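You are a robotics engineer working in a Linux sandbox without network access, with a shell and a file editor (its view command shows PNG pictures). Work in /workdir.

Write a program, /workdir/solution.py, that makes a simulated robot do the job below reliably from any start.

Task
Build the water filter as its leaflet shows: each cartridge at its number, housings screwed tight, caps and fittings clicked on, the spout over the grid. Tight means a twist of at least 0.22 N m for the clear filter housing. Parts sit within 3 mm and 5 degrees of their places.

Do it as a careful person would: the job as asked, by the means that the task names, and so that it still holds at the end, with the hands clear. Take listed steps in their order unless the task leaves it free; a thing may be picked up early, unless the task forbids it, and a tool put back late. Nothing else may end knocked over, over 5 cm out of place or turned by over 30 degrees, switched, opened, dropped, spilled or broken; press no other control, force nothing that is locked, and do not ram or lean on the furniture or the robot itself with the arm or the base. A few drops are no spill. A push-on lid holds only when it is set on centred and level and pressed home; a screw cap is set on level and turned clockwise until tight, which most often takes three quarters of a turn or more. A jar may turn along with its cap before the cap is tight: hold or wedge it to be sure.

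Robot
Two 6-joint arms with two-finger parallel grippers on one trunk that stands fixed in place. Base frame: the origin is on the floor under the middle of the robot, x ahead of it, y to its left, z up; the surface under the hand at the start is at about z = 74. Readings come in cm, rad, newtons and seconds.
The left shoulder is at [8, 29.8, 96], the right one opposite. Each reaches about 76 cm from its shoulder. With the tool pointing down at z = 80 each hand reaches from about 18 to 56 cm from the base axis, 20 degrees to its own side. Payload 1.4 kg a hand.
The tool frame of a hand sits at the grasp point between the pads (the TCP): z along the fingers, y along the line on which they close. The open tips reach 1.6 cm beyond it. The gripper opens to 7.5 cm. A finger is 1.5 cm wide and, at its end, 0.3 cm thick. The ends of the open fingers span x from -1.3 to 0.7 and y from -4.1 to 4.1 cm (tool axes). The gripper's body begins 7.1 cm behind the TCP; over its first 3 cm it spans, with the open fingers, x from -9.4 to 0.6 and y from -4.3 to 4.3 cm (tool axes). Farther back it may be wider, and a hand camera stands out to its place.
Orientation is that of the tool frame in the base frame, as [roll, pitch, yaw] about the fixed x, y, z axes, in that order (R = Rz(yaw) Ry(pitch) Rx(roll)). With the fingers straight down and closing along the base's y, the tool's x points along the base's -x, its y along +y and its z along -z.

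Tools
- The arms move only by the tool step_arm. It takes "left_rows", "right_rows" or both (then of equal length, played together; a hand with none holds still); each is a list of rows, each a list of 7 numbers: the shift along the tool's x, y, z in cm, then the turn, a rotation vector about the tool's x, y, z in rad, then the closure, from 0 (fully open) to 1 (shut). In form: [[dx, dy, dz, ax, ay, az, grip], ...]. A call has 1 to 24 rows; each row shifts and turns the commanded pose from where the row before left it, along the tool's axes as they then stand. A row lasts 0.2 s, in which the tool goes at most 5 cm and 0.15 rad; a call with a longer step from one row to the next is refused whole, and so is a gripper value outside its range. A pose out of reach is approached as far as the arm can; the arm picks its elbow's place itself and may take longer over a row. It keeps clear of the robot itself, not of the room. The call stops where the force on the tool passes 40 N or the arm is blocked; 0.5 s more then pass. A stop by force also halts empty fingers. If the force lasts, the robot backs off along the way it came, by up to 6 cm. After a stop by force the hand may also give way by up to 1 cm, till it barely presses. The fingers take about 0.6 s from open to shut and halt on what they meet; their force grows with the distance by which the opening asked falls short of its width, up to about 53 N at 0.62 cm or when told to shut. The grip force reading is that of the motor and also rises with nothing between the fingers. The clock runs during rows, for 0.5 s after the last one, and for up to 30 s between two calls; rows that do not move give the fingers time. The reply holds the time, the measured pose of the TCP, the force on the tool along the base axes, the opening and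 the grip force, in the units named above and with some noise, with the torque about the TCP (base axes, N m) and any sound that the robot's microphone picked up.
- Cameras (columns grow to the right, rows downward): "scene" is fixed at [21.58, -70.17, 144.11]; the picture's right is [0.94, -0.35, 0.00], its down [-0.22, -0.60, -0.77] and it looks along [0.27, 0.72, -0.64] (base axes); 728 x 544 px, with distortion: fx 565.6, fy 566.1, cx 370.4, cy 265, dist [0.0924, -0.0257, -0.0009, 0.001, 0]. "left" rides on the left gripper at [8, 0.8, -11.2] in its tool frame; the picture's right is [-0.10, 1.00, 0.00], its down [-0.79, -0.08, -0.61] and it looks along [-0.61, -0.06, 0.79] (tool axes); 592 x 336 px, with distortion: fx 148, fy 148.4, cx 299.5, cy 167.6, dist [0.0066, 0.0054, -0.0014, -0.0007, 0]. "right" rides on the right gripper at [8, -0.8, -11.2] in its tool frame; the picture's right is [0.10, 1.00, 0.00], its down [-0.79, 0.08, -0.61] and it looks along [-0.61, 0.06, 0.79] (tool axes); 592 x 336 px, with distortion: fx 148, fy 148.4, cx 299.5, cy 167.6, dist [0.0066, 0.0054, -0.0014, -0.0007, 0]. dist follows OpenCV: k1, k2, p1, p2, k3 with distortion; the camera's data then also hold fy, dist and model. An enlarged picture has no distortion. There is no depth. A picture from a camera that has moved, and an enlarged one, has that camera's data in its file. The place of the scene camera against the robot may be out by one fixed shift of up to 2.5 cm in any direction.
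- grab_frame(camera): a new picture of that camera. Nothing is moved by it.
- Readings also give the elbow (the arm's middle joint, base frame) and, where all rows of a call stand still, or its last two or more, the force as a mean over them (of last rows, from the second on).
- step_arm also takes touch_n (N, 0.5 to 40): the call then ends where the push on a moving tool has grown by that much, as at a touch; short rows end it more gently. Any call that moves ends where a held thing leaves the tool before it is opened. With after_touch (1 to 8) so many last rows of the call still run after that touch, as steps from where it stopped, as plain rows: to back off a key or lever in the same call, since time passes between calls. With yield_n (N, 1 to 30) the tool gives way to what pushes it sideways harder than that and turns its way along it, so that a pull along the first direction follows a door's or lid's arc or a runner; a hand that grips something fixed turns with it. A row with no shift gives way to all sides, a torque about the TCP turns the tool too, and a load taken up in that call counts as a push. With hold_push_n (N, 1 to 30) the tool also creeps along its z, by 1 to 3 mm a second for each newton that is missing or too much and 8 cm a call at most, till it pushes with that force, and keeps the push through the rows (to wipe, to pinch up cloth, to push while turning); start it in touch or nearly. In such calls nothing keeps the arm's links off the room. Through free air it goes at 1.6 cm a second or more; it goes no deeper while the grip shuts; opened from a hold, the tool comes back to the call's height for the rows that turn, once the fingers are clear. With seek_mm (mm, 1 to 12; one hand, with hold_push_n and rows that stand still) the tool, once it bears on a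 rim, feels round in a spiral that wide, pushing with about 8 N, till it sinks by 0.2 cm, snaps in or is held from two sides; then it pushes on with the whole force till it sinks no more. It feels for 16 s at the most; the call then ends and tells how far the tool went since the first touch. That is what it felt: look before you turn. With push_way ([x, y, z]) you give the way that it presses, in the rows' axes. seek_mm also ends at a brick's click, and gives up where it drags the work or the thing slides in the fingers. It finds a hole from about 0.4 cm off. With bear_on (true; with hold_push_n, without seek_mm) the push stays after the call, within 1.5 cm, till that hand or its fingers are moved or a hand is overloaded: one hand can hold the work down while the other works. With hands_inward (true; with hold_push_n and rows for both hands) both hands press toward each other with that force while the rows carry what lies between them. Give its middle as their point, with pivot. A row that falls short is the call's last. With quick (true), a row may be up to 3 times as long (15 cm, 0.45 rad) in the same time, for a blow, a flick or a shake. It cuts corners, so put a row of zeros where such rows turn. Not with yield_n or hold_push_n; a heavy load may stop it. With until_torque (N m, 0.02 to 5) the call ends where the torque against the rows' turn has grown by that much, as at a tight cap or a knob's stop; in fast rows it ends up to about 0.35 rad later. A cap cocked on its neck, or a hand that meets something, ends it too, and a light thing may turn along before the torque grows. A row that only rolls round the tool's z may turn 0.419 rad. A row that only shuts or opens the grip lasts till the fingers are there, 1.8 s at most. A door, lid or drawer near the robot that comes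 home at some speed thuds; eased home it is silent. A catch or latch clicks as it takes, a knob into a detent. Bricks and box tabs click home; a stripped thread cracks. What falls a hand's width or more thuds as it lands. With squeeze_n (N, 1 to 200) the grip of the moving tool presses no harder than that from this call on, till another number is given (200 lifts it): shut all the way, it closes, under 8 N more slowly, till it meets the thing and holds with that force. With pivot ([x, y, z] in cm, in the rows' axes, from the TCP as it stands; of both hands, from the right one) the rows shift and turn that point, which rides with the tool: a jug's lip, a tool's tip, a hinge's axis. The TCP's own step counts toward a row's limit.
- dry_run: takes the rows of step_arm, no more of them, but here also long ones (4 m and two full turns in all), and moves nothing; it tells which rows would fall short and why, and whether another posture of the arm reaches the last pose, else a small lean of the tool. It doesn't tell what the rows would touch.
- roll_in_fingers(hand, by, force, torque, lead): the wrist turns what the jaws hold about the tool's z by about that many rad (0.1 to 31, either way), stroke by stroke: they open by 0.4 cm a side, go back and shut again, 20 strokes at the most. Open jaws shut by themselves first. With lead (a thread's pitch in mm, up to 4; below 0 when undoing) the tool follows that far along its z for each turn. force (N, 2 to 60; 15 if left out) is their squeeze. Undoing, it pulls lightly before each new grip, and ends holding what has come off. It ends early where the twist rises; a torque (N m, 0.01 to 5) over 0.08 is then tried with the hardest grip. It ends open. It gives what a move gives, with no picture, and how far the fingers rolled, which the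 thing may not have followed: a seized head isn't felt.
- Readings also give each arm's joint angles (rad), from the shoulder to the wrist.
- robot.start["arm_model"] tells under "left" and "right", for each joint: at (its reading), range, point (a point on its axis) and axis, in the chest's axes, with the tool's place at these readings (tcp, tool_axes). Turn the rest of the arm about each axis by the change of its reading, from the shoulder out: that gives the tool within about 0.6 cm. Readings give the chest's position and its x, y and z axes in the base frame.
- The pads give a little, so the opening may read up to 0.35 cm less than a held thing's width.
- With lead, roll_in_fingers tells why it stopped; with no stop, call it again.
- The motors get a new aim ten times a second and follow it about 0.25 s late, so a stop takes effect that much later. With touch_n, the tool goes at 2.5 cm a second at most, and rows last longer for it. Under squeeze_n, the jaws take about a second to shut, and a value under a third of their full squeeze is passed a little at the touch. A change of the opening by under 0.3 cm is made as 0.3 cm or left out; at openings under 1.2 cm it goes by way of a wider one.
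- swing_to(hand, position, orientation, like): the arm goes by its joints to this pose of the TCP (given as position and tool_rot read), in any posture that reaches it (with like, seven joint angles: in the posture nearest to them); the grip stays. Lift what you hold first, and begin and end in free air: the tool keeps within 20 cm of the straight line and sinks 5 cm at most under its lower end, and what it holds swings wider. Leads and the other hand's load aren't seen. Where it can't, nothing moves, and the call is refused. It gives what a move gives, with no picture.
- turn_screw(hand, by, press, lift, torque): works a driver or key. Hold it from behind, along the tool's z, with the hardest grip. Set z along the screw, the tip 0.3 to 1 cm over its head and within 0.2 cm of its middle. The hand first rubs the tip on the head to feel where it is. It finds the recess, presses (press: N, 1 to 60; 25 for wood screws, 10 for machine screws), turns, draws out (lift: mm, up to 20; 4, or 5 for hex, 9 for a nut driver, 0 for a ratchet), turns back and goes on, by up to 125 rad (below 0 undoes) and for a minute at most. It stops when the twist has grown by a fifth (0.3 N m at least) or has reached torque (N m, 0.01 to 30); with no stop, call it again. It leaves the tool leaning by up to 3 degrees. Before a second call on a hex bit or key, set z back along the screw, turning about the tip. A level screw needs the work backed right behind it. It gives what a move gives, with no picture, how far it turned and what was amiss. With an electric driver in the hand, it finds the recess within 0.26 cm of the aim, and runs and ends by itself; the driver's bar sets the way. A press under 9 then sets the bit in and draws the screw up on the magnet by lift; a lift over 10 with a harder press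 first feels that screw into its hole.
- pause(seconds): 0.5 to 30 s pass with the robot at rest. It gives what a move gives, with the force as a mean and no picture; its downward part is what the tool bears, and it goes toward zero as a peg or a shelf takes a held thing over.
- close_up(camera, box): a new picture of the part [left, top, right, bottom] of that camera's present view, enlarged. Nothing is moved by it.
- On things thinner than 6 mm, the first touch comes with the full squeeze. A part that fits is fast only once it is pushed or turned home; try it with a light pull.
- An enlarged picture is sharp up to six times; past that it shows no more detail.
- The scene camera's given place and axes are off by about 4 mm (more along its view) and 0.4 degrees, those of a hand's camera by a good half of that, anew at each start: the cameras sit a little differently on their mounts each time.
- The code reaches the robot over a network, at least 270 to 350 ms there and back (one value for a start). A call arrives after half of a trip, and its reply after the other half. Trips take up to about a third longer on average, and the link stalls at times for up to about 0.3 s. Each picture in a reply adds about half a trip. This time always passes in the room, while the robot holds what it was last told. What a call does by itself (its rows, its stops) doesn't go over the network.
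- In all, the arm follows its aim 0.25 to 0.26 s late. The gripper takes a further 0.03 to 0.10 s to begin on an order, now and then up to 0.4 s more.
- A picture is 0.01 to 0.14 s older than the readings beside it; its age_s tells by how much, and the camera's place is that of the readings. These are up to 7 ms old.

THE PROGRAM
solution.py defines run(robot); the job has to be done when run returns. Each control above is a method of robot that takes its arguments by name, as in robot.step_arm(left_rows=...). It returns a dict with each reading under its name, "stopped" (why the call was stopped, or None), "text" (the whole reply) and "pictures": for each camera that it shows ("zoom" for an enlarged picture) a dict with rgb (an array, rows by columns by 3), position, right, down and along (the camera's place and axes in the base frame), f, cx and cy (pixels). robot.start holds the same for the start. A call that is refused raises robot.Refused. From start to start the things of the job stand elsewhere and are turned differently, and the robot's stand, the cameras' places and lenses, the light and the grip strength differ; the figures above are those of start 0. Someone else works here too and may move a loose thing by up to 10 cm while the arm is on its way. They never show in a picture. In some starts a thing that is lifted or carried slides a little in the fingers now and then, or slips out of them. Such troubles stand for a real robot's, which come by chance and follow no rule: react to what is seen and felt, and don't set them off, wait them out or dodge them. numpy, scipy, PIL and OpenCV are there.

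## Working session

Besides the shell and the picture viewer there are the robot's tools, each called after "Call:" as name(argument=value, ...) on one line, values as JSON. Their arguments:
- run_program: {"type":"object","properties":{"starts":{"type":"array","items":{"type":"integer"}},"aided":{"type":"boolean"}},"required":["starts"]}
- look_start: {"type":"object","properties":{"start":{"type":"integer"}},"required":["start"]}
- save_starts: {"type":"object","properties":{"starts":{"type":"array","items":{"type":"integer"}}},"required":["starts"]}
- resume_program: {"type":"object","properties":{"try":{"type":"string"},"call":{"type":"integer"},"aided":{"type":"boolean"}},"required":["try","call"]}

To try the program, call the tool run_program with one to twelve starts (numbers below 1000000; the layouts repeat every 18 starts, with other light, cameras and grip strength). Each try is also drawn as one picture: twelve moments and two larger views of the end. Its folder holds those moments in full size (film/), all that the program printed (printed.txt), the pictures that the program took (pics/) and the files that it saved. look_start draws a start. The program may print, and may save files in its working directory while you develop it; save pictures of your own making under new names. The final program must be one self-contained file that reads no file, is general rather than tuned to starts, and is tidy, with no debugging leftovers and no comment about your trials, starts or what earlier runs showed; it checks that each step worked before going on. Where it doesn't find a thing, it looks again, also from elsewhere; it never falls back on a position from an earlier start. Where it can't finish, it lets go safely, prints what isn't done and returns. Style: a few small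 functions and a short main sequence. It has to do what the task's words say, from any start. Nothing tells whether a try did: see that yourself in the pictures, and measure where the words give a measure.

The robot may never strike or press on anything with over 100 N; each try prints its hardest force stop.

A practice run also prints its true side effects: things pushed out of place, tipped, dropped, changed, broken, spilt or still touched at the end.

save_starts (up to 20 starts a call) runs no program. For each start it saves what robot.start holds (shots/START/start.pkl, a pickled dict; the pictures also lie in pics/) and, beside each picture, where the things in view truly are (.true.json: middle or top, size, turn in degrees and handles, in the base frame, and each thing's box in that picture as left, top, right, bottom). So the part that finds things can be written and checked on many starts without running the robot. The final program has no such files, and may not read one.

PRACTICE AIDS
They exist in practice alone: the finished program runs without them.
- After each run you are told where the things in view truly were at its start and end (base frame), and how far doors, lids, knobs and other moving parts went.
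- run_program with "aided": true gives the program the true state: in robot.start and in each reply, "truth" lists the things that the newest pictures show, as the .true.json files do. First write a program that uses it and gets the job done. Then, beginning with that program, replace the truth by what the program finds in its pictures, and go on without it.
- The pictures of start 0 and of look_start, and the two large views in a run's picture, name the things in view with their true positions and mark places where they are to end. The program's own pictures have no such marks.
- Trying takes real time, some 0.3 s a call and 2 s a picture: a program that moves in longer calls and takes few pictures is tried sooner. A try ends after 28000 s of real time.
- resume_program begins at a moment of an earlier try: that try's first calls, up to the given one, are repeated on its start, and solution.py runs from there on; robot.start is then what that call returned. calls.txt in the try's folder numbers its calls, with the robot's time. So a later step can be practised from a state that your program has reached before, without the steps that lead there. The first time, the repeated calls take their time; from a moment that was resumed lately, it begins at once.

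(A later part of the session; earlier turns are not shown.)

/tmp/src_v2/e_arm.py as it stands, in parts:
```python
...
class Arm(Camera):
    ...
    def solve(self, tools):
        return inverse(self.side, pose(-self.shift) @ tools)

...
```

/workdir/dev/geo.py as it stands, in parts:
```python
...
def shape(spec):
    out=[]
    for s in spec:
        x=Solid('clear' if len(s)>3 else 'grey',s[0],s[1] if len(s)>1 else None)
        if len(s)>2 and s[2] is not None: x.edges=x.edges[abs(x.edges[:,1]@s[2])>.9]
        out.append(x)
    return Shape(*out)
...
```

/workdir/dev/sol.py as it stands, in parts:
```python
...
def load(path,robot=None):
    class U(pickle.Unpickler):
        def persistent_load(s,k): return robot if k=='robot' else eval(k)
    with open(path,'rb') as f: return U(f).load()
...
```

```bash
cd /workdir; for s in 120 121 122 123 124 125; do echo == $s; cat runs/046_start$s/printed.txt; wc -l runs/046_start$s/calls.txt; done; head -30 runs/046_start120/calls.txt
```

```text
== 120
elbow: there is no way to hold it
elbow: there is no way to hold it
spout: the arm did not get there
The water filter is built.
1269 runs/046_start120/calls.txt
== 121
spout: it does not go in
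The water filter is built.
1305 runs/046_start121/calls.txt
== 122
ring: the arm did not get there
ring: the fingers did not get round it
ring: the fingers did not get round it
ring: the arm did not get there
spout: the arm did not get there
The water filter is built.
1302 runs/046_start122/calls.txt
== 123
The water filter is built.
1157 runs/046_start123/calls.txt
== 124
cap: out of reach
cap: it is not seen where it should be
The water filter is built.
1329 runs/046_start124/calls.txt
== 125
ring: it does not sit right
cap: it is not seen where it should be
elbow: the fingers did not get round it
spout: the fingers did not get round it
The water filter is built.
1353 runs/046_start125/calls.txt
1 1.2 s step_arm
2 4.2 s step_arm
3 5.3 s step_arm
4 7.9 s step_arm
5 11.8 s step_arm
6 15.5 s step_arm
7 20.0 s step_arm
8 20.4 s close_up
9 21.1 s close_up
10 21.7 s close_up
11 22.9 s close_up
12 28.1 s step_arm
13 28.5 s close_up
14 32.0 s step_arm
15 32.4 s close_up
16 37.8 s step_arm
17 38.1 s close_up
18 43.6 s step_arm
19 43.9 s close_up
20 48.2 s step_arm
21 48.6 s close_up
22 53.6 s step_arm
23 58.7 s step_arm
24 59.0 s close_up
25 59.7 s close_up
26 60.3 s close_up
27 61.4 s close_up
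28 66.3 s step_arm
29 66.7 s close_up
30 70.6 s step_arm
```

View /workdir/runs/046_start120/film.png

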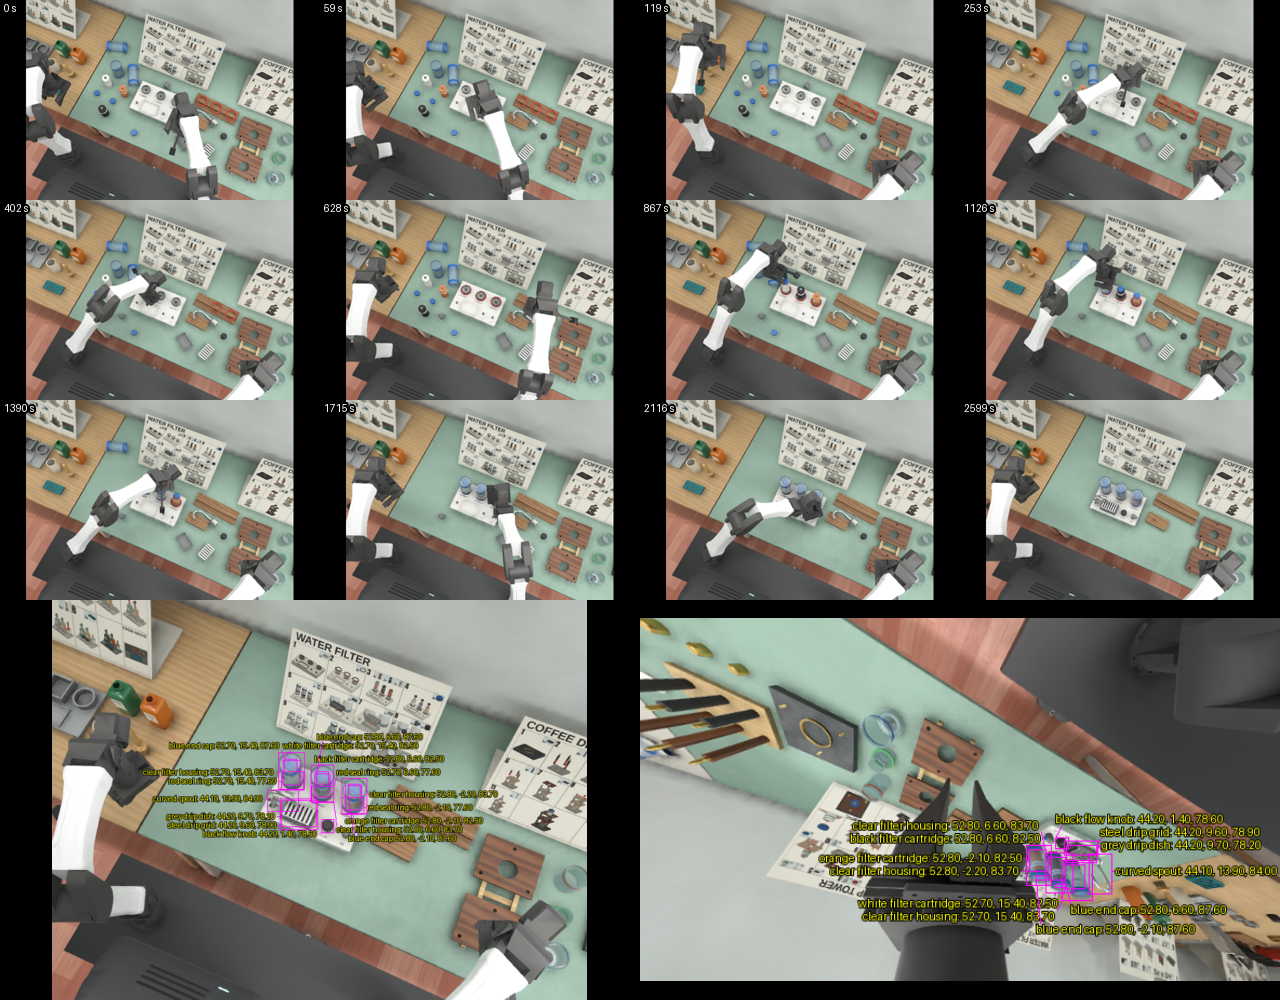

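```bash
cd /workdir; ls runs/046_start120/film; ls runs/046_start120/pics | wc -l; ls runs/046_start120/pics | tail; for s in 120 121 122 123 124 125; do echo == $s; awk '{ $1="";$2="";$3=""; print }' runs/046_start$s/calls.txt | sort | uniq -c; done; cat dev/pv.py
```

```text
00_0s.png
01_59s.png
02_119s.png
03_253s.png
04_402s.png
05_628s.png
06_867s.png
07_1126s.png
08_1390s.png
09_1715s.png
10_2116s.png
11_2599s.png
1034
988_zoom.json
988_zoom.png
992_zoom.json
992_zoom.png
993_zoom.json
993_zoom.png
997_zoom.json
997_zoom.png
998_zoom.json
998_zoom.png
== 120
    514    close_up
    755    step_arm
== 121
    548    close_up
    757    step_arm
== 122
    521    close_up
    781    step_arm
== 123
    450    close_up
    707    step_arm
== 124
    548    close_up
    781    step_arm
== 125
    529    close_up
    824    step_arm
# contact sheet of a run's own pictures: python dev/pv.py run first last [width] [cols]
import sys,glob,cv2,json,numpy as np,os
run=sys.argv[1];a,b=int(sys.argv[2]),int(sys.argv[3]);w=int(sys.argv[4]) if len(sys.argv)>4 else 360;cols=int(sys.argv[5]) if len(sys.argv)>5 else 5
fs=sorted((int(os.path.basename(f).split('_')[0]),f) for f in glob.glob(f'/workdir/runs/{run}/pics/*.png'))
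ims=[]
for n,f in fs:
    if a<=n<=b:
        im=cv2.resize(cv2.imread(f),(w,w*336//592),interpolation=cv2.INTER_AREA);cv2.putText(im,str(n),(4,18),0,.6,(0,255,255),2);ims.append(im)
while len(ims)%cols: ims.append(ims[0]*0)
cv2.imwrite('/workdir/pics/a.png',np.vstack([np.hstack(ims[i:i+cols]) for i in range(0,len(ims),cols)]));print(len(ims))
```

```bash
cd /workdir; cat > dev/ends.py <<'EOF'
# end views of runs: scene crop around the base and the run's last own pictures
import sys,glob,cv2,numpy as np,os
rows=[]
for run in sys.argv[1:]:
    f=sorted(glob.glob(f'/workdir/runs/{run}/film/*.png'))[-1]
    im=cv2.imread(f)
    hsv=cv2.cvtColor(im,cv2.COLOR_BGR2HSV)
    fs=sorted((int(os.path.basename(f).split('_')[0]),f) for f in glob.glob(f'/workdir/runs/{run}/pics/*.png'))
    t=[cv2.resize(im,(428,320))]
    for n,g in fs[-2:]:
        z=cv2.imread(g);z=cv2.resize(z,(560,320));cv2.putText(z,f'{run} {n}',(4,18),0,.6,(0,255,255),2);t.append(z)
    rows.append(np.hstack(t))
cv2.imwrite('/workdir/pics/a.png',np.vstack(rows))
EOF
python dev/ends.py 046_start120 046_start121 046_start122; cp pics/a.png pics/b.png; python dev/ends.py 046_start123 046_start124 046_start125; python -c "
import cv2,glob
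print(cv2.imread(glob.glob('/workdir/runs/046_start120/film/11*')[0]).shape)"
```

```text
(400, 640, 3)
```

View /workdir/pics/b.png

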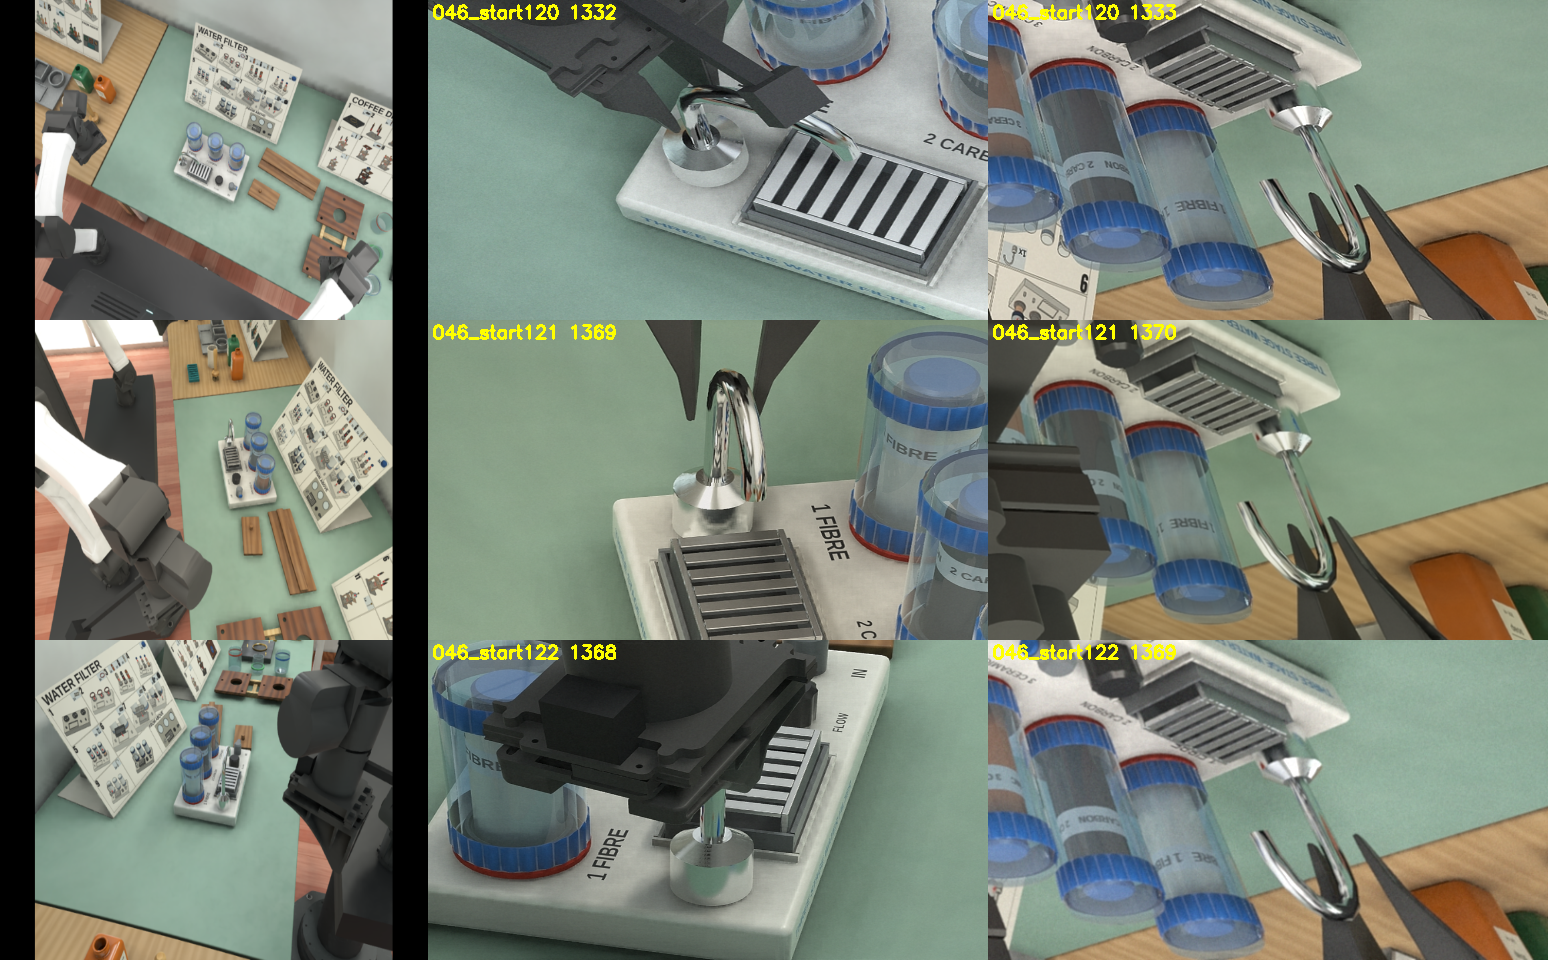

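View /workdir/pics/a.png

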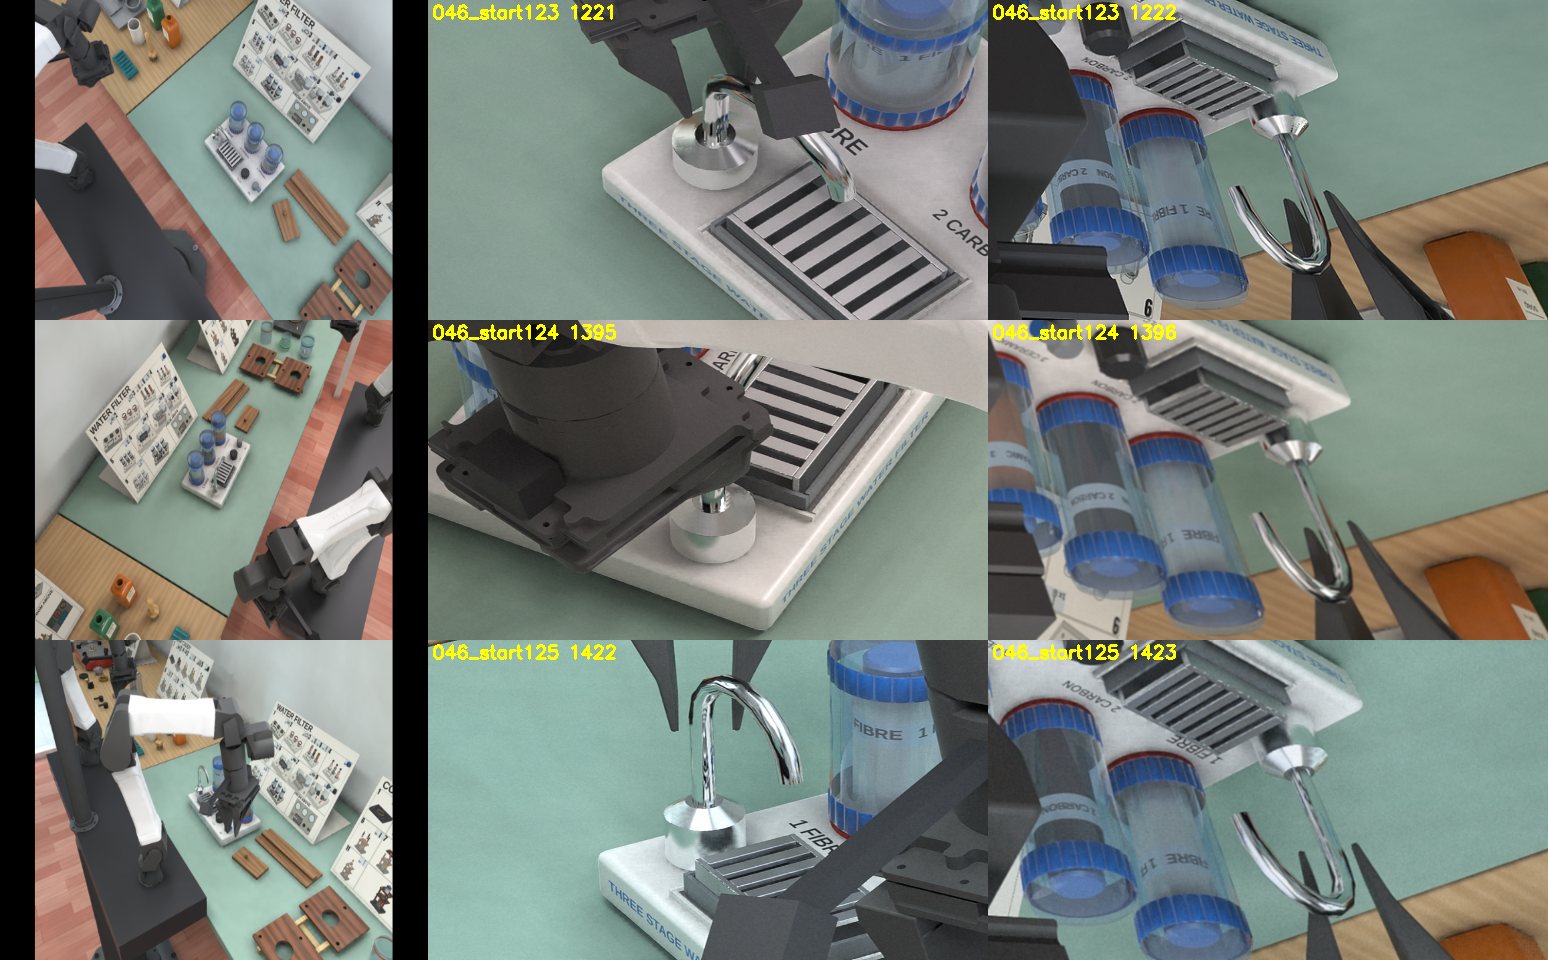

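```bash
cd /workdir; cat runs/046_start120/pics/1332_zoom.json; echo; python dev/pv.py 046_start120 1100 1333 240 8
```

```text
{"position": [7.07, -12.78, 213.93], "right": [0.3991, -0.9169, 0.0], "down": [-0.8625, -0.3754, -0.3394], "along": [0.3112, 0.1355, -0.9406], "f": 4372.7, "cx": 768.5, "cy": 184.9, "age_s": 0.038}
120
```

View /workdir/pics/a.png

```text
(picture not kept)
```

```bash
cd /workdir; cat > dev/elbows.py <<'EOF'
# last good views of the elbow's seat in each run: python dev/elbows.py run...
import sys,glob,cv2,json,numpy as np,os
rows=[]
for run in sys.argv[1:]:
    fs=sorted((int(os.path.basename(f).split('_')[0]),f) for f in glob.glob(f'/workdir/runs/{run}/pics/*.png'))
    cams=[(n,f,json.load(open(f[:-4]+'.json'))) for n,f in fs]
    def proj(c,p):
        d=p-np.array(c['position']);z=d@np.array(c['along'])
        return np.array([c['cx']+c['f']*(d@np.array(c['right']))/z,c['cy']+c['f']*(d@np.array(c['down']))/z]),z
    A=np.zeros((3,3));b=np.zeros(3)
    for n,f,c in cams[-4:]:
        h,w=cv2.imread(f).shape[:2]
        r=np.array(c['along'])+np.array(c['right'])*(w/2-c['cx'])/c['f']+np.array(c['down'])*(h/2-c['cy'])/c['f'];r/=np.linalg.norm(r)
        M=np.eye(3)-np.outer(r,r);A+=M;b+=M@np.array(c['position'])
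    sp=np.linalg.solve(A,b)
    p=np.array([sp[0]+1.5,sp[1]-16,78.5]);t=[]
    for n,f,c in cams[::-1]:
        uv,z=proj(c,p)
        if z<3: continue
        s=c['f']/z
        im=cv2.imread(f);h,w=im.shape[:2]
        if s>24 and 2*s<uv[0]<w-2*s and 2*s<uv[1]<h-2*s:
            r=int(6*s);M=np.array([[150/r,0,150-uv[0]*150/r],[0,150/r,150-uv[1]*150/r]])
            z=cv2.warpAffine(im,M,(300,300),flags=cv2.INTER_AREA);cv2.putText(z,f'{run[-3:]}:{n}',(4,18),0,.6,(0,255,255),2);t.append(z)
            if len(t)==5: break
    while len(t)<5: t.append(np.zeros((300,300,3),np.uint8))
    rows.append(np.hstack(t))
cv2.imwrite('/workdir/pics/a.png',np.vstack(rows))
EOF
python dev/elbows.py 046_start12{0,1,2,3,4,5}
```

```text
(no output)
```

View /workdir/pics/a.png

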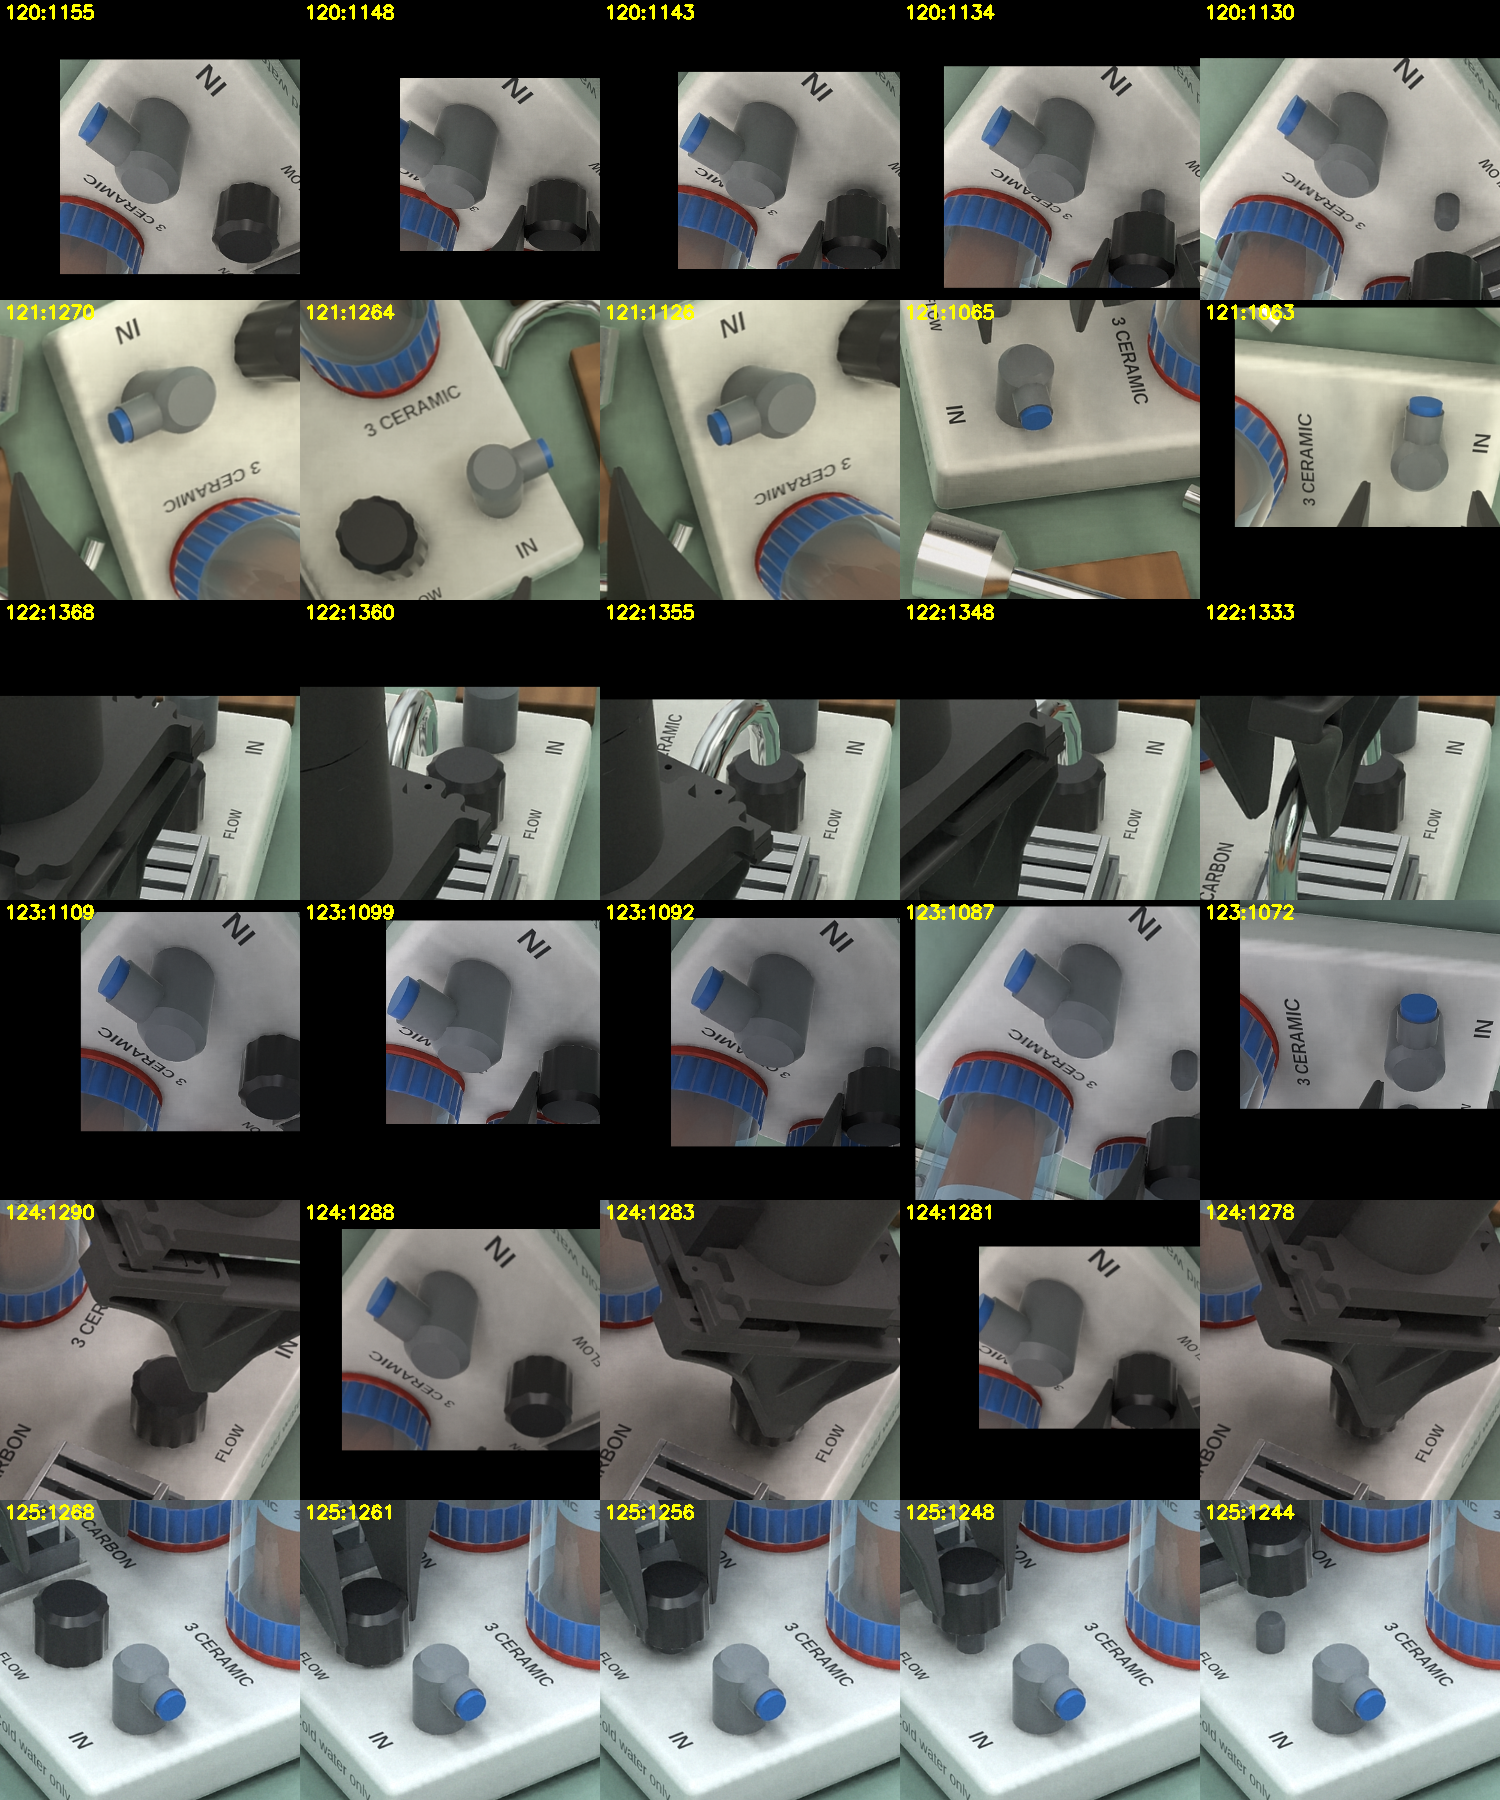

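```bash
cd /workdir; python dev/pv.py 046_start122 1060 1290 240 8; cp pics/a.png pics/b.png; python dev/pv.py 046_start122 60 400 240 8
```

```text
112
128
```

View /workdir/pics/b.png

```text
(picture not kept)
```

View /workdir/pics/a.png

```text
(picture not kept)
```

```bash
cd /workdir; cat src/e_arm.py
```

```text
# ---------------------------------------------------------------- an arm and its camera

FULL_OPENING = 7.5
FRICTION = np.array([.001, .003, .003, .009, .009, .009])  # how far each joint trails its command
STIFFNESS = np.array([300, 450, 290, 25, 13, 9])  # N m per rad
SCENE_VIEW = [0, 0, 728, 544]
TABLE_VIEW = [152, 0, 448, 168]  # the part of a hand's picture that the gripper leaves free
WIDER_VIEW = [130, 0, 470, 193]


def camera_pose(picture):
    axes = Rotation.from_matrix(np.array([picture[key] for key in ('right', 'down', 'along')]).T)
    return pose(picture['position'], axes.as_rotvec())


class Camera:
    """lens holds the data of the camera's whole picture, and camera its pose."""

    def __init__(self, robot, name):
        self.robot, self.name, self.lens = robot, name, robot.start['pictures'][name]
        self.table = table_tint(raw_tints(self.lens['rgb']))

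    def hand(self):
        return []

    def view(self, picture, blockers):
        return View(picture, self.camera, [*self.hand(), *blockers], self.table)

    def close_up(self, box):
        return self.robot.close_up(camera=self.name, box=[int(edge) for edge in box])['pictures']['zoom']

    def picture(self, box, blockers=()):
        return self.view(self.close_up(box), blockers)

    def zoom(self, points, margin, blockers=()):
        """A picture enlarged on these points."""
        wide = View(self.lens, self.camera)
        seen = apply(inv(self.camera), points)
        at = wide.pixels(np.eye(4), points)[seen[:, 2] > 3]
        if not ((at > 0) & (at < wide.size)).all(1).any():
            raise Setback('out of sight')
        pad = margin * wide.focal / max(np.median(seen[:, 2]), 5)
        low, high = np.maximum(at.min(0) - pad, 0), np.minimum(at.max(0) + pad, wide.size)
        half = wide.size * np.clip(((high - low) / wide.size).max(), 1 / 6, 1) / 2
        middle = np.clip((low + high) / 2, half, wide.size - half)
        return self.picture([*(middle - half), *(middle + half)], blockers)


class SceneCamera(Camera):
    """The fixed camera."""

    def __init__(self, robot):
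        super().__init__(robot, 'scene')
        self.camera = camera_pose(self.lens)


class Arm(Camera):
    """An arm, commanded in true poses: its readings are corrected by what the calibration finds."""

    def __init__(self, robot, name):
        super().__init__(robot, name)
        self.side, self.offsets, self.shift = 1 if name == 'left' else -1, np.zeros(6), np.zeros(3)
        self.read(robot.start)
        self.aim, self.trail, self.closure = self.angles, np.zeros(6), 0.
        self.mount = self.stated_mount = inv(forward(self.side, self.angles)) @ camera_pose(self.lens)
        self.parked = self.aside(.9)
        self.goal, self.mishaps = self.tool, []  # the last pose asked for, and those at which something went wrong
        self.snapped = False  # whether a snap has been heard since a part was last fetched
        self.part = self.load = self.width = self.origin = None  # what it holds, how, and where it took it

    def read(self, reply):
        self.reply = reply
        turn = Rotation.from_euler('xyz', reply[f'{self.name}_tool_rot']).as_rotvec()
        self.note(pose(reply[f'{self.name}_position'], turn))
        self.opening = reply[f'{self.name}_gripper_width']

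    def note(self, tool):
        self.angles = inverse(self.side, tool)
        self.bent = self.angles + sag(self.side, self.angles)

    @property
    def joints(self):
        return self.bent + self.offsets

    @property
    def tool(self):
        return self.place(self.joints)

    def place(self, joints):
        return pose(self.shift) @ forward(self.side, joints)

    def solve(self, tools):
        return inverse(self.side, pose(-self.shift) @ tools)

    def room(self, joints):
        """How far the joints are from the ends of their ranges."""
        return np.minimum(joints - self.offsets - LOW, HIGH - joints + self.offsets).min(-1)

    def over(self, azimuth, radius, height, lean=0., roll=0.):
        """A tool pose given from the shoulder; azimuth and roll count outward, the fingers lean away."""
        swung = pose((6, 30 * self.side, height)) @ spin('z', azimuth * self.side) @ pose((radius, 0, 0))
        return swung @ spin('y', PI - lean) @ spin('z', roll * self.side)

    def overlook(self, x, y):
        """A tool pose high above all things, in which the camera has this point of the table in its free view."""
        ahead, outward = x - 6, y * self.side - 30
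        far = np.hypot(ahead, outward)
        lean = np.clip((far - 25) / 90, .05, .5)
        radius = np.clip(far + 8.6 + 11 * lean - 37 * np.tan(lean + .27), 20, 52)
        return self.over(np.arctan2(outward, ahead), radius, 102, lean)

    def aside(self, azimuth):
        """A tool pose out of the other arm's way, in sight of the base."""
        return self.over(azimuth, 22, 102, .15, azimuth + .4)

    def step(self, rows, **options):
        """Plays the rows; gives why they were stopped, or None."""
        rows = [[*map(float, row), self.closure] for row in rows]
        self.read(self.robot.step_arm(**{f'{self.name}_rows': rows}, **options))
        self.snapped |= 'snap' in self.reply['text']
        return self.reply['stopped']

    def play(self, aims, **options):
        """Commands these joint angles one after another, from the first, which is the present command."""
        tools = forward(self.side, aims)
        stopped = self.step(log(inv(tools[:-1]) @ tools[1:]), **options)
        self.aim, self.trail = (self.angles, np.zeros(6)) if stopped else (aims[-1], self.trail)
        return stopped

    def follow(self, path, speed=1., **options):
        """Moves through these joint angles, easing in and out and making up for the joints' friction."""
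        path, self.goal = np.vstack([self.joints, path]), self.place(path[-1])
        fine = np.vstack([path[:1]] + [np.linspace(a, b, 9)[1:] for a, b in zip(path, path[1:])])
        tools = forward(self.side, fine)
        steps = log(inv(tools[:-1]) @ tools[1:])
        way = np.r_[0, np.maximum(norm(steps[:, :3], axis=1) / 4.2, norm(steps[:, 3:], axis=1) / .115).cumsum()]
        count = int(1.45 * way[-1] / speed) + 2
        if count > 24:
            half = np.searchsorted(way, way[-1] / 2).clip(1, len(way) - 2)
            return self.follow(fine[1:half + 1], speed, **options) or self.follow(fine[half + 1:], speed, **options)
        times = np.linspace(0, 1, count + 1)
        eased = way[-1] * (times / 4 + 3 / 8 * (1 - np.cos(PI * times)))
        goals = np.array([np.interp(eased, way, joint) for joint in fine.T]).T
        goals -= np.outer(times, sag(self.side, fine[-1]) - sag(self.side, fine[0]))
        aims, trail = [np.clip(self.aim, self.angles - FRICTION - .01, self.angles + FRICTION + .01)], self.trail
        for change in np.diff(goals, axis=0):
            before, trail = trail, np.clip(trail + 5 * change, -FRICTION, FRICTION)
            aims.append(aims[-1] + change + trail - before)
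        self.trail = trail
        before = self.joints; stopped = self.play(aims, **options); note_move(self, before, fine[-1], trail, count, options, stopped); return stopped  # dev
        return self.play(aims, **options)

    def line(self, tool, speed=.5, **options):
        """Moves the tool straight to a pose."""
        motion = log(inv(self.tool) @ tool)
        path = self.solve(self.tool @ exp(np.outer(np.linspace(0, 1, 6)[1:], motion)))
        if self.room(path).min() < -.06:
            raise Setback('out of reach')
        return self.follow(path, speed, **options)

    def reach(self, tool, **options):
        """Moves the tool straight to a pose, and again while the soft joints leave it short."""
        for _ in range(3):
            stopped = self.line(tool, **options)
            if self.miss(tool) < .22:
                break
        return stopped

    def settle(self, tool):
        """Moves gently toward a pose, and then takes out the strain from whatever it has met."""
        lead, trail = self.aim - self.angles, self.trail
        if not self.line(tool, .3, touch_n=10):
            self.play([self.aim, self.angles + lead])
            self.trail = trail

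    def miss(self, tool):
        """How far the tool is from a pose, in cm, counting a turn as the way that it makes at 8 cm."""
        motion = log(inv(self.tool) @ tool)
        return max(norm(motion[:3]), 8 * norm(motion[3:]))

    def update_part(self):
        """Moves the held part's pose along with the tool."""
        if self.part:
            self.part.frame = self.tool @ self.load

    def update_load(self):
        """Takes from the held part's pose how it sits in the fingers."""
        if self.part:
            self.load = inv(self.tool) @ self.part.frame

    def centre(self, goal):
        """Brings the load's foot over a point, by the two joints with the least friction."""
        joints = np.eye(6)[[0, 2]]
        for attempt in range(8):
            here = (self.tool @ self.load)[:3, 3]
            if norm((goal - here)[:2]) < .05 + attempt / 100:
                break
            slopes = ((self.place(self.joints + 1e-3 * joints) @ self.load)[:, :3, 3] - here).T / 1e-3
            aims = self.aim, self.aim + np.linalg.solve(slopes[:2], (goal - here)[:2]) * (.9, .6) @ joints
            self.play(aims)

    def bearing(self, force):
        """The options that keep the tool pressed down with this force."""
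        return dict(hold_push_n=force, push_way=(-forward(self.side, self.angles)[2, :3]).tolist())

    def push(self, point, force):
        """Pushes straight down with a point on the tool until a snap, and eases off; gives the force that was felt.

        Each joint is commanded beyond its angle by what its share of the force takes, so that no force goes sideways.
        """
        heights = (self.place(self.joints + 1e-3 * np.eye(7, 6, -1)) @ point)[:, 2, 3]
        per_newton = 10 * (heights[0] - heights[1:]) / STIFFNESS
        aim, felt = self.aim + self.solve(raised(self.tool, -.2)) - self.joints, 0
        for _ in range(5):
            aim = aim + .7 * (force + 1 - felt) * per_newton
            stopped = self.play(np.linspace(self.aim, aim, 6))
            felt = self.reply[f'{self.name}_ft_force'][2]
            say('   push', self.reply[f'{self.name}_ft_force'], (self.tool @ point)[:3, 3], stopped)  # dev
            if stopped or felt > force - 2 or 'snap' in self.reply['text']:
                break
        if not stopped:
            self.play(np.linspace(aim, aim - 1.2 * felt * per_newton, 6))
        return felt

    def twist(self, frame, angle):
        """Grips hard, strains clockwise about a frame's upright axis and eases off; gives the torque that was felt."""
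        self.grip(0, 50)
        start = self.aim
        turned = self.solve(frame @ spin('z', -angle) @ inv(frame) @ self.tool)
        self.play(np.linspace(start, start + turned - self.joints, 4))
        self.step(np.zeros((2, 6)))
        force, torque = (self.reply[f'{self.name}_ft_{what}'] for what in ('force', 'torque'))
        felt = torque[2] + np.cross((self.tool - frame)[:3, 3] / 100, force)[2]
        self.play(np.linspace(self.aim, start, 3))
        return felt

    def grip(self, opening, squeeze=200):
        self.closure = float(np.clip(1 - opening / FULL_OPENING, 0, 1))
        self.step(np.zeros((1, 6)), squeeze_n=squeeze)

    @property
    def camera(self):
        return self.tool @ self.mount

    def hand(self):
        """The bodies of the gripper as its camera sees them."""
        fingers = [Body(FINGERS[side], self.tool @ pose((0, side * self.opening / 2, 0))) for side in (-1, 1)]
        return fingers + [Body(PALM, self.tool)]

    def limbs(self, joints):
        frames = pose(self.shift) @ np.array(links(self.side, joints))
        return [Body(shape, frames[link]) for link, shape in LIMBS.items()] + [Body(PALM, frames[-1])]

    def close_up(self, box):
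        picture = super().close_up(box)
        self.note(camera_pose(picture) @ inv(self.stated_mount))
        return picture

    def find_fingers(self):
        """Corrects the camera's place on the gripper by where it sees the open fingers."""
        view = self.picture([180, 110, 420, 246])
        view.blockers = self.hand()[2:]
        fit = locate([view], OPEN_JAWS, self.tool, doubt(self.mount, .25, .005))
        return inv(fit.frame) @ self.camera if fit.support > .4 else None
```

```bash
cd /workdir; cat src/k_handling.py
```

```text
# ---------------------------------------------------------------- handling

def approach(bench, part, hold):
    """Brings the open fingers round a part."""
    arm = hold.arm
    bench.use(arm)
    arm.grip(hold.width + SLACK)
    bench.move(backed(part.frame @ hold.grasp))
    if over_base(bench.base.frame, [part.frame[:3, 3]]):
        observe(bench, part, UNMOVED)
    else:
        glance(bench, part)
    arm.reach(part.frame @ hold.grasp, touch_n=18)
    say('   at', log(inv(part.frame @ hold.grasp) @ arm.tool)[:3] * 10, (arm.reply['stopped'] or '')[:70])  # dev
    if arm.miss(part.frame @ hold.grasp) > .5:
        raise Setback('the fingers did not get round it')


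def grasp(arm, part, width, squeeze=200):
    arm.grip(0, min(squeeze, 30) if part.shape is RING else squeeze)
    say('   grasp', arm.opening, width)  # dev
    if not max(width - .45, width / 2) < arm.opening < width + .4:
        part.sure = False
        raise Setback('the fingers did not close on it')
    arm.part, arm.width, arm.origin = part, width, arm.tool
    arm.update_load()


def let_go(arm):
    """Opens the fingers and backs them off."""
    arm.update_part()
    wanted = min(arm.opening + SLACK, FULL_OPENING)
    arm.part = None
    arm.grip(wanted)
    if arm.opening < wanted - .4:
        arm.line(raised(arm.tool, 1.5), .3, touch_n=12)
        arm.grip(wanted)
    arm.line(backed(arm.tool), touch_n=18)


def put_down(bench, tool):
    """Sets the load down with the tool at about this pose."""
    arm, part = bench.arm, bench.arm.part
    bench.move(raised(tool, 2.5), .8)
    arm.settle(raised(tool, -.5))
    let_go(arm)
    part.sure = False


def best_turn(bench, frames, lift):
    """Of these poses of the load, the one that is easiest for the arm."""
    arm = bench.arm
    tools = frames @ inv(arm.load)
    costs = tool_costs(arm, tools, arm.width - .4, bench.obstacles(arm.part), lift, leeway=.7)
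    return frames[cheapest(costs + .2 * norm(arm.solve(tools) - arm.joints, axis=1))]


def line_up(bench, place, height, from_above=True):
    """Brings the load upright and centred to a height over a place on the base."""
    arm, part = bench.arm, bench.arm.part
    for attempt, rise in list(enumerate((2, 0, 0, 0, 0, 0)))[not from_above:]:
        tool = raised(bench.base.frame @ place, height + rise) @ inv(arm.load)
        if arm.miss(raised(tool, (arm.tool - tool)[2, 3])) > 1.5:
            bench.move(tool, .8)
        elif arm.reach(tool, touch_n=16):
            raise Setback('it has met something')
        observe(bench, part)
        off = log(inv(raised(bench.base.frame @ place, height)) @ part.frame)
        say('   off', rise, off[:3] * 10, np.degrees(off[3:]).round(1), 'c', arm.robot.n)  # dev
        askew = max(norm(off[3:5]) / 2, abs(off[5]) * (len(part.shape.twins) == 2))
        if rise == 0 and max(norm(off[:2]) / .3, abs(off[2]) / .3, askew / .022) < .9 + attempt / 6:
            return arm.centre((bench.base.frame @ place)[:3, 3])
    raise Setback('it can\'t be lined up')


def lower(bench, place, height, within):
    """Lowers the load to a height over a place on the base; tells whether it got within so much of that."""
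    arm, part = bench.arm, bench.arm.part
    arm.update_part()
    arm.settle(raised(arm.tool, (bench.base.frame @ place - part.frame)[2, 3] + height))
    observe(bench, part)
    say('   down', height, (part.frame - bench.base.frame @ place)[:3, 3] * 10, np.degrees(np.arccos(part.frame[2, 2])).round(1), arm.reply[arm.name + '_ft_force'], 'c', arm.robot.n)  # dev
    return (part.frame - bench.base.frame @ place)[2, 3] < height + within


def set_on(bench, places, step):
    """Lines the load up over one of these places on the base and lowers it; after landing on a rim, tries beside."""
    *first, last = step.heights
    place = inv(bench.base.frame) @ best_turn(bench, bench.base.frame @ places, step.heights[0] + 2)
    for height in first:
        line_up(bench, place, height)
    swerves = [np.zeros(3)]  # how far the load has gone sideways on its ways down
    for tap, shift in enumerate([(0, 0, 0)] * 2 + list(lathe((.25, 0), sides=5))):
        aim = pose(shift - np.median(swerves, 0)) @ place
        line_up(bench, aim, last, tap == 0)
        if step.kind is RING:
            return
        entered = last < 1.5 or lower(bench, place, last - 1, .35)
        if entered and lower(bench, place, -.3, step.proud - step.drop + .3):
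            return
        swerves.append((inv(bench.base.frame) @ bench.arm.part.frame - aim)[:3, 3] * (1, 1, 0))
        bench.arm.line(raised(bench.arm.tool, last + 1))
    raise Setback('it does not go in')


def carry(bench, part, step, leeway, later=()):
    """Takes a part to its seat, where it ends held; or to a station, from where it can be taken better."""
    places = raised(step.seat, step.drop) @ step.turns
    hold, station = plan_carry(bench.arms, part, bench.base.frame @ places, step.heights[0] + 2,
                               bench.obstacles(part), later, bench.table, leeway)
    for arm in bench.arms:
        arm.snapped = False
    arm = hold.arm
    approach(bench, part, hold)
    grasp(arm, part, hold.width)
    if arm.line(raised(arm.tool, 3), touch_n=18):
        raise Setback('it did not come free')
    glance(bench, part)
    if station is not None:
        return put_down(bench, best_turn(bench, station @ part.shape.twins, 3) @ inv(arm.load))
    if step.kind is RING:
        tip = inv(arm.load) @ FINGERTIP
        places = raised(step.seat, NECK_HEIGHT + .3 - tip[2, 3] + .58 * abs(tip[2, 0])) @ step.turns
    set_on(bench, places, step)


def point_at(bench, part, spot, leeway, way=(0, 0, 0)):
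    """Brings the shut fingertips over a spot on the base, their edge level and at best along a way.

    Gives the pose on the base at which the tool has them on that spot.
    """
    turns = (spin('z', circle(24))[:, None] @ spin('y', PI) @ spin('x', np.linspace(-.9, .9, 13))).reshape(-1, 4, 4)
    tools, along = pose(spot) @ turns @ inv(FINGERTIP), turns[:, :3, 0] @ way
    costs = [tool_costs(arm, bench.base.frame @ tools, 0, bench.obstacles(part), 3, leeway=leeway)
             + (arm is not bench.arm) for arm in bench.arms]
    side, index = cheapest(np.array(costs) + 3 * turns[:, 2, 2] + along / 2 - along ** 2)
    bench.use(bench.arms[side])
    bench.arm.grip(0)
    bench.move(raised(bench.base.frame @ tools[index], 2))
    look_at_base(bench, part)
    say('   point', bench.arm.name, 'along', along[index], 'lean', np.degrees(np.arccos(-turns[index, 2, 2])))  # dev
    return tools[index]


def tamp(bench, part, step, leeway):
    """Lets a ring fall over its neck; if it already hangs on that, presses its high side down with the fingertips."""
    if bench.arm.part:
        return let_go(bench.arm)
    high = np.r_[-unit((inv(bench.base.frame) @ part.frame)[:2, 2]), 0]
    tool, arm = point_at(bench, part, step.seat[:3, 3] + 2.7 * high + 2.4 * UP, leeway, high), bench.arm
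    for beyond in (0, .3):
        arm.reach(bench.base.frame @ pose(beyond * high) @ tool)
        arm.line(raised(arm.tool, -1.5), .3)
        tip = (inv(bench.base.frame @ step.seat) @ arm.tool @ FINGERTIP)[:3, 3]; say('   tamp', arm.name, 'r,z', np.array([tip @ high, tip[2]]), arm.reply[arm.name + '_ft_force'])  # dev
    arm.line(raised(arm.tool, 4))


def push_force(leeway):
    """Later attempts push harder."""
    return min(33 + 30 * leeway, 42)


def press(bench, part, step, leeway):
    """Presses on the flat top of a part on its seat with the fingertips; gives the force that was felt."""
    tool, arm = point_at(bench, part, step.seat[:3, 3] + (part.shape.high[2] + .8) * UP, leeway), bench.arm
    arm.reach(bench.base.frame @ tool)
    arm.settle(raised(arm.tool, -1))
    say('   press at', (inv(bench.base.frame @ step.seat) @ arm.tool @ FINGERTIP)[:3, 3])  # dev
    force = arm.push(FINGERTIP, push_force(leeway))
    arm.line(raised(arm.tool, 4))
    return force


def leave_on_seat(bench, part, step):
    """Lets go of a part on its seat, if that is still held, and sees that it stays there."""
    if bench.arm.part:
        let_go(bench.arm)
        observe(bench, part, UNMOVED)
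        if step.kind in SWIVELS:
            inspect_seat(bench, part, step)
        if not is_seated(bench, part, step):
            raise Setback('it does not stay on')


def swivel(bench, part, step, leeway):
    """Takes a part on its seat from above and turns it toward its proper way.

    Tells whether it has got there in a hold that suits pressing it home, which a hold for a long turn does not.
    """
    leave_on_seat(bench, part, step)
    hold, most = plan_turn(bench.arms, part, misturn(bench, part, step), bench.obstacles(part), leeway)
    arm = hold.arm
    approach(bench, part, hold)
    grasp(arm, part, hold.width)
    for _ in range(4):
        observe(bench, part)
        angle = misturn(bench, part, step)
        say('   swivel', np.degrees(angle), 'foot', (inv(bench.base.frame @ step.seat) @ part.frame)[:3, 3] * 10, 'lean', np.degrees(np.arccos(part.frame[2, 2])), arm.reply[arm.name + '_ft_force'], arm.reply[arm.name + '_ft_torque'], 'c', arm.robot.n)  # dev
        if abs(angle) < .025:
            break
        partly, axis = abs(angle) > abs(most) + .15, pose(part.frame[:3, 3])
        turns = spin('z', np.linspace(0, most if partly else angle, 9)[1:])
        if arm.follow(arm.solve(axis @ turns @ inv(axis) @ arm.tool), .5, until_torque=.6):
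            raise Setback('it does not turn')
        if partly or abs(most) > .5:
            return False
    return True


def click(bench, part, step, leeway):
    """Turns a part on its seat the right way and presses it home."""
    if len(part.shape.twins) == 1 or not bench.arm.part:
        if not any(swivel(bench, part, step, leeway) for _ in range(5)):
            raise Setback('it does not get the right way round')
    force = bench.arm.push(bench.arm.load, push_force(leeway))
    let_go(bench.arm)
    if not bench.snapped and part.shape is not SPOUT:
        force = press(bench, part, step, leeway)
    if not (bench.snapped or (leeway > .25 and force > 30)):
        raise Setback('it has not clicked')


def screw(bench, part, step, leeway):
    """Screws a housing on, stroke by stroke, until it bears well over the twist asked for."""
    leave_on_seat(bench, part, step)
    part.frame = bench.base.frame @ raised(step.seat, .4)
    hold, angle = plan_turn(bench.arms, part, -2.6, bench.obstacles(part), leeway)
    arm, turns = hold.arm, spin('z', np.linspace(0, angle, 13)) @ hold.grasp
    bench.use(arm)
    arm.grip(hold.width + SLACK)
    bench.move(backed(part.frame @ hold.grasp))
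    for stroke in range(int(28 / -angle) + 2):
        if stroke % 3 == 0:
            look_at_base(bench, part)
        if arm.miss(part.frame @ hold.grasp) > .3:
            arm.reach(part.frame @ hold.grasp, touch_n=18)
        grasp(arm, part, hold.width, 25)
        reached = 0
        for _ in range(3):
            path = arm.solve(part.frame @ turns[reached + 1:])
            stopped = arm.follow(path, until_torque=.3, squeeze_n=25, **arm.bearing(5))
            torque = arm.twist(part.frame, .09) if stopped else 0
            say('   turned', (stopped or '')[:30], torque, arm.reply[arm.name + '_ft_force'], 'c', arm.robot.n)  # dev
            if torque > .4:
                return let_go(arm)
            reached = np.argmin([arm.miss(tool) for tool in part.frame @ turns])
            if reached > 8:
                break
        arm.part = None
        arm.grip(hold.width + SLACK)
        arm.follow(arm.solve(part.frame @ turns[reached::-1]), 1.2)
    raise Setback('it does not get tight')
```

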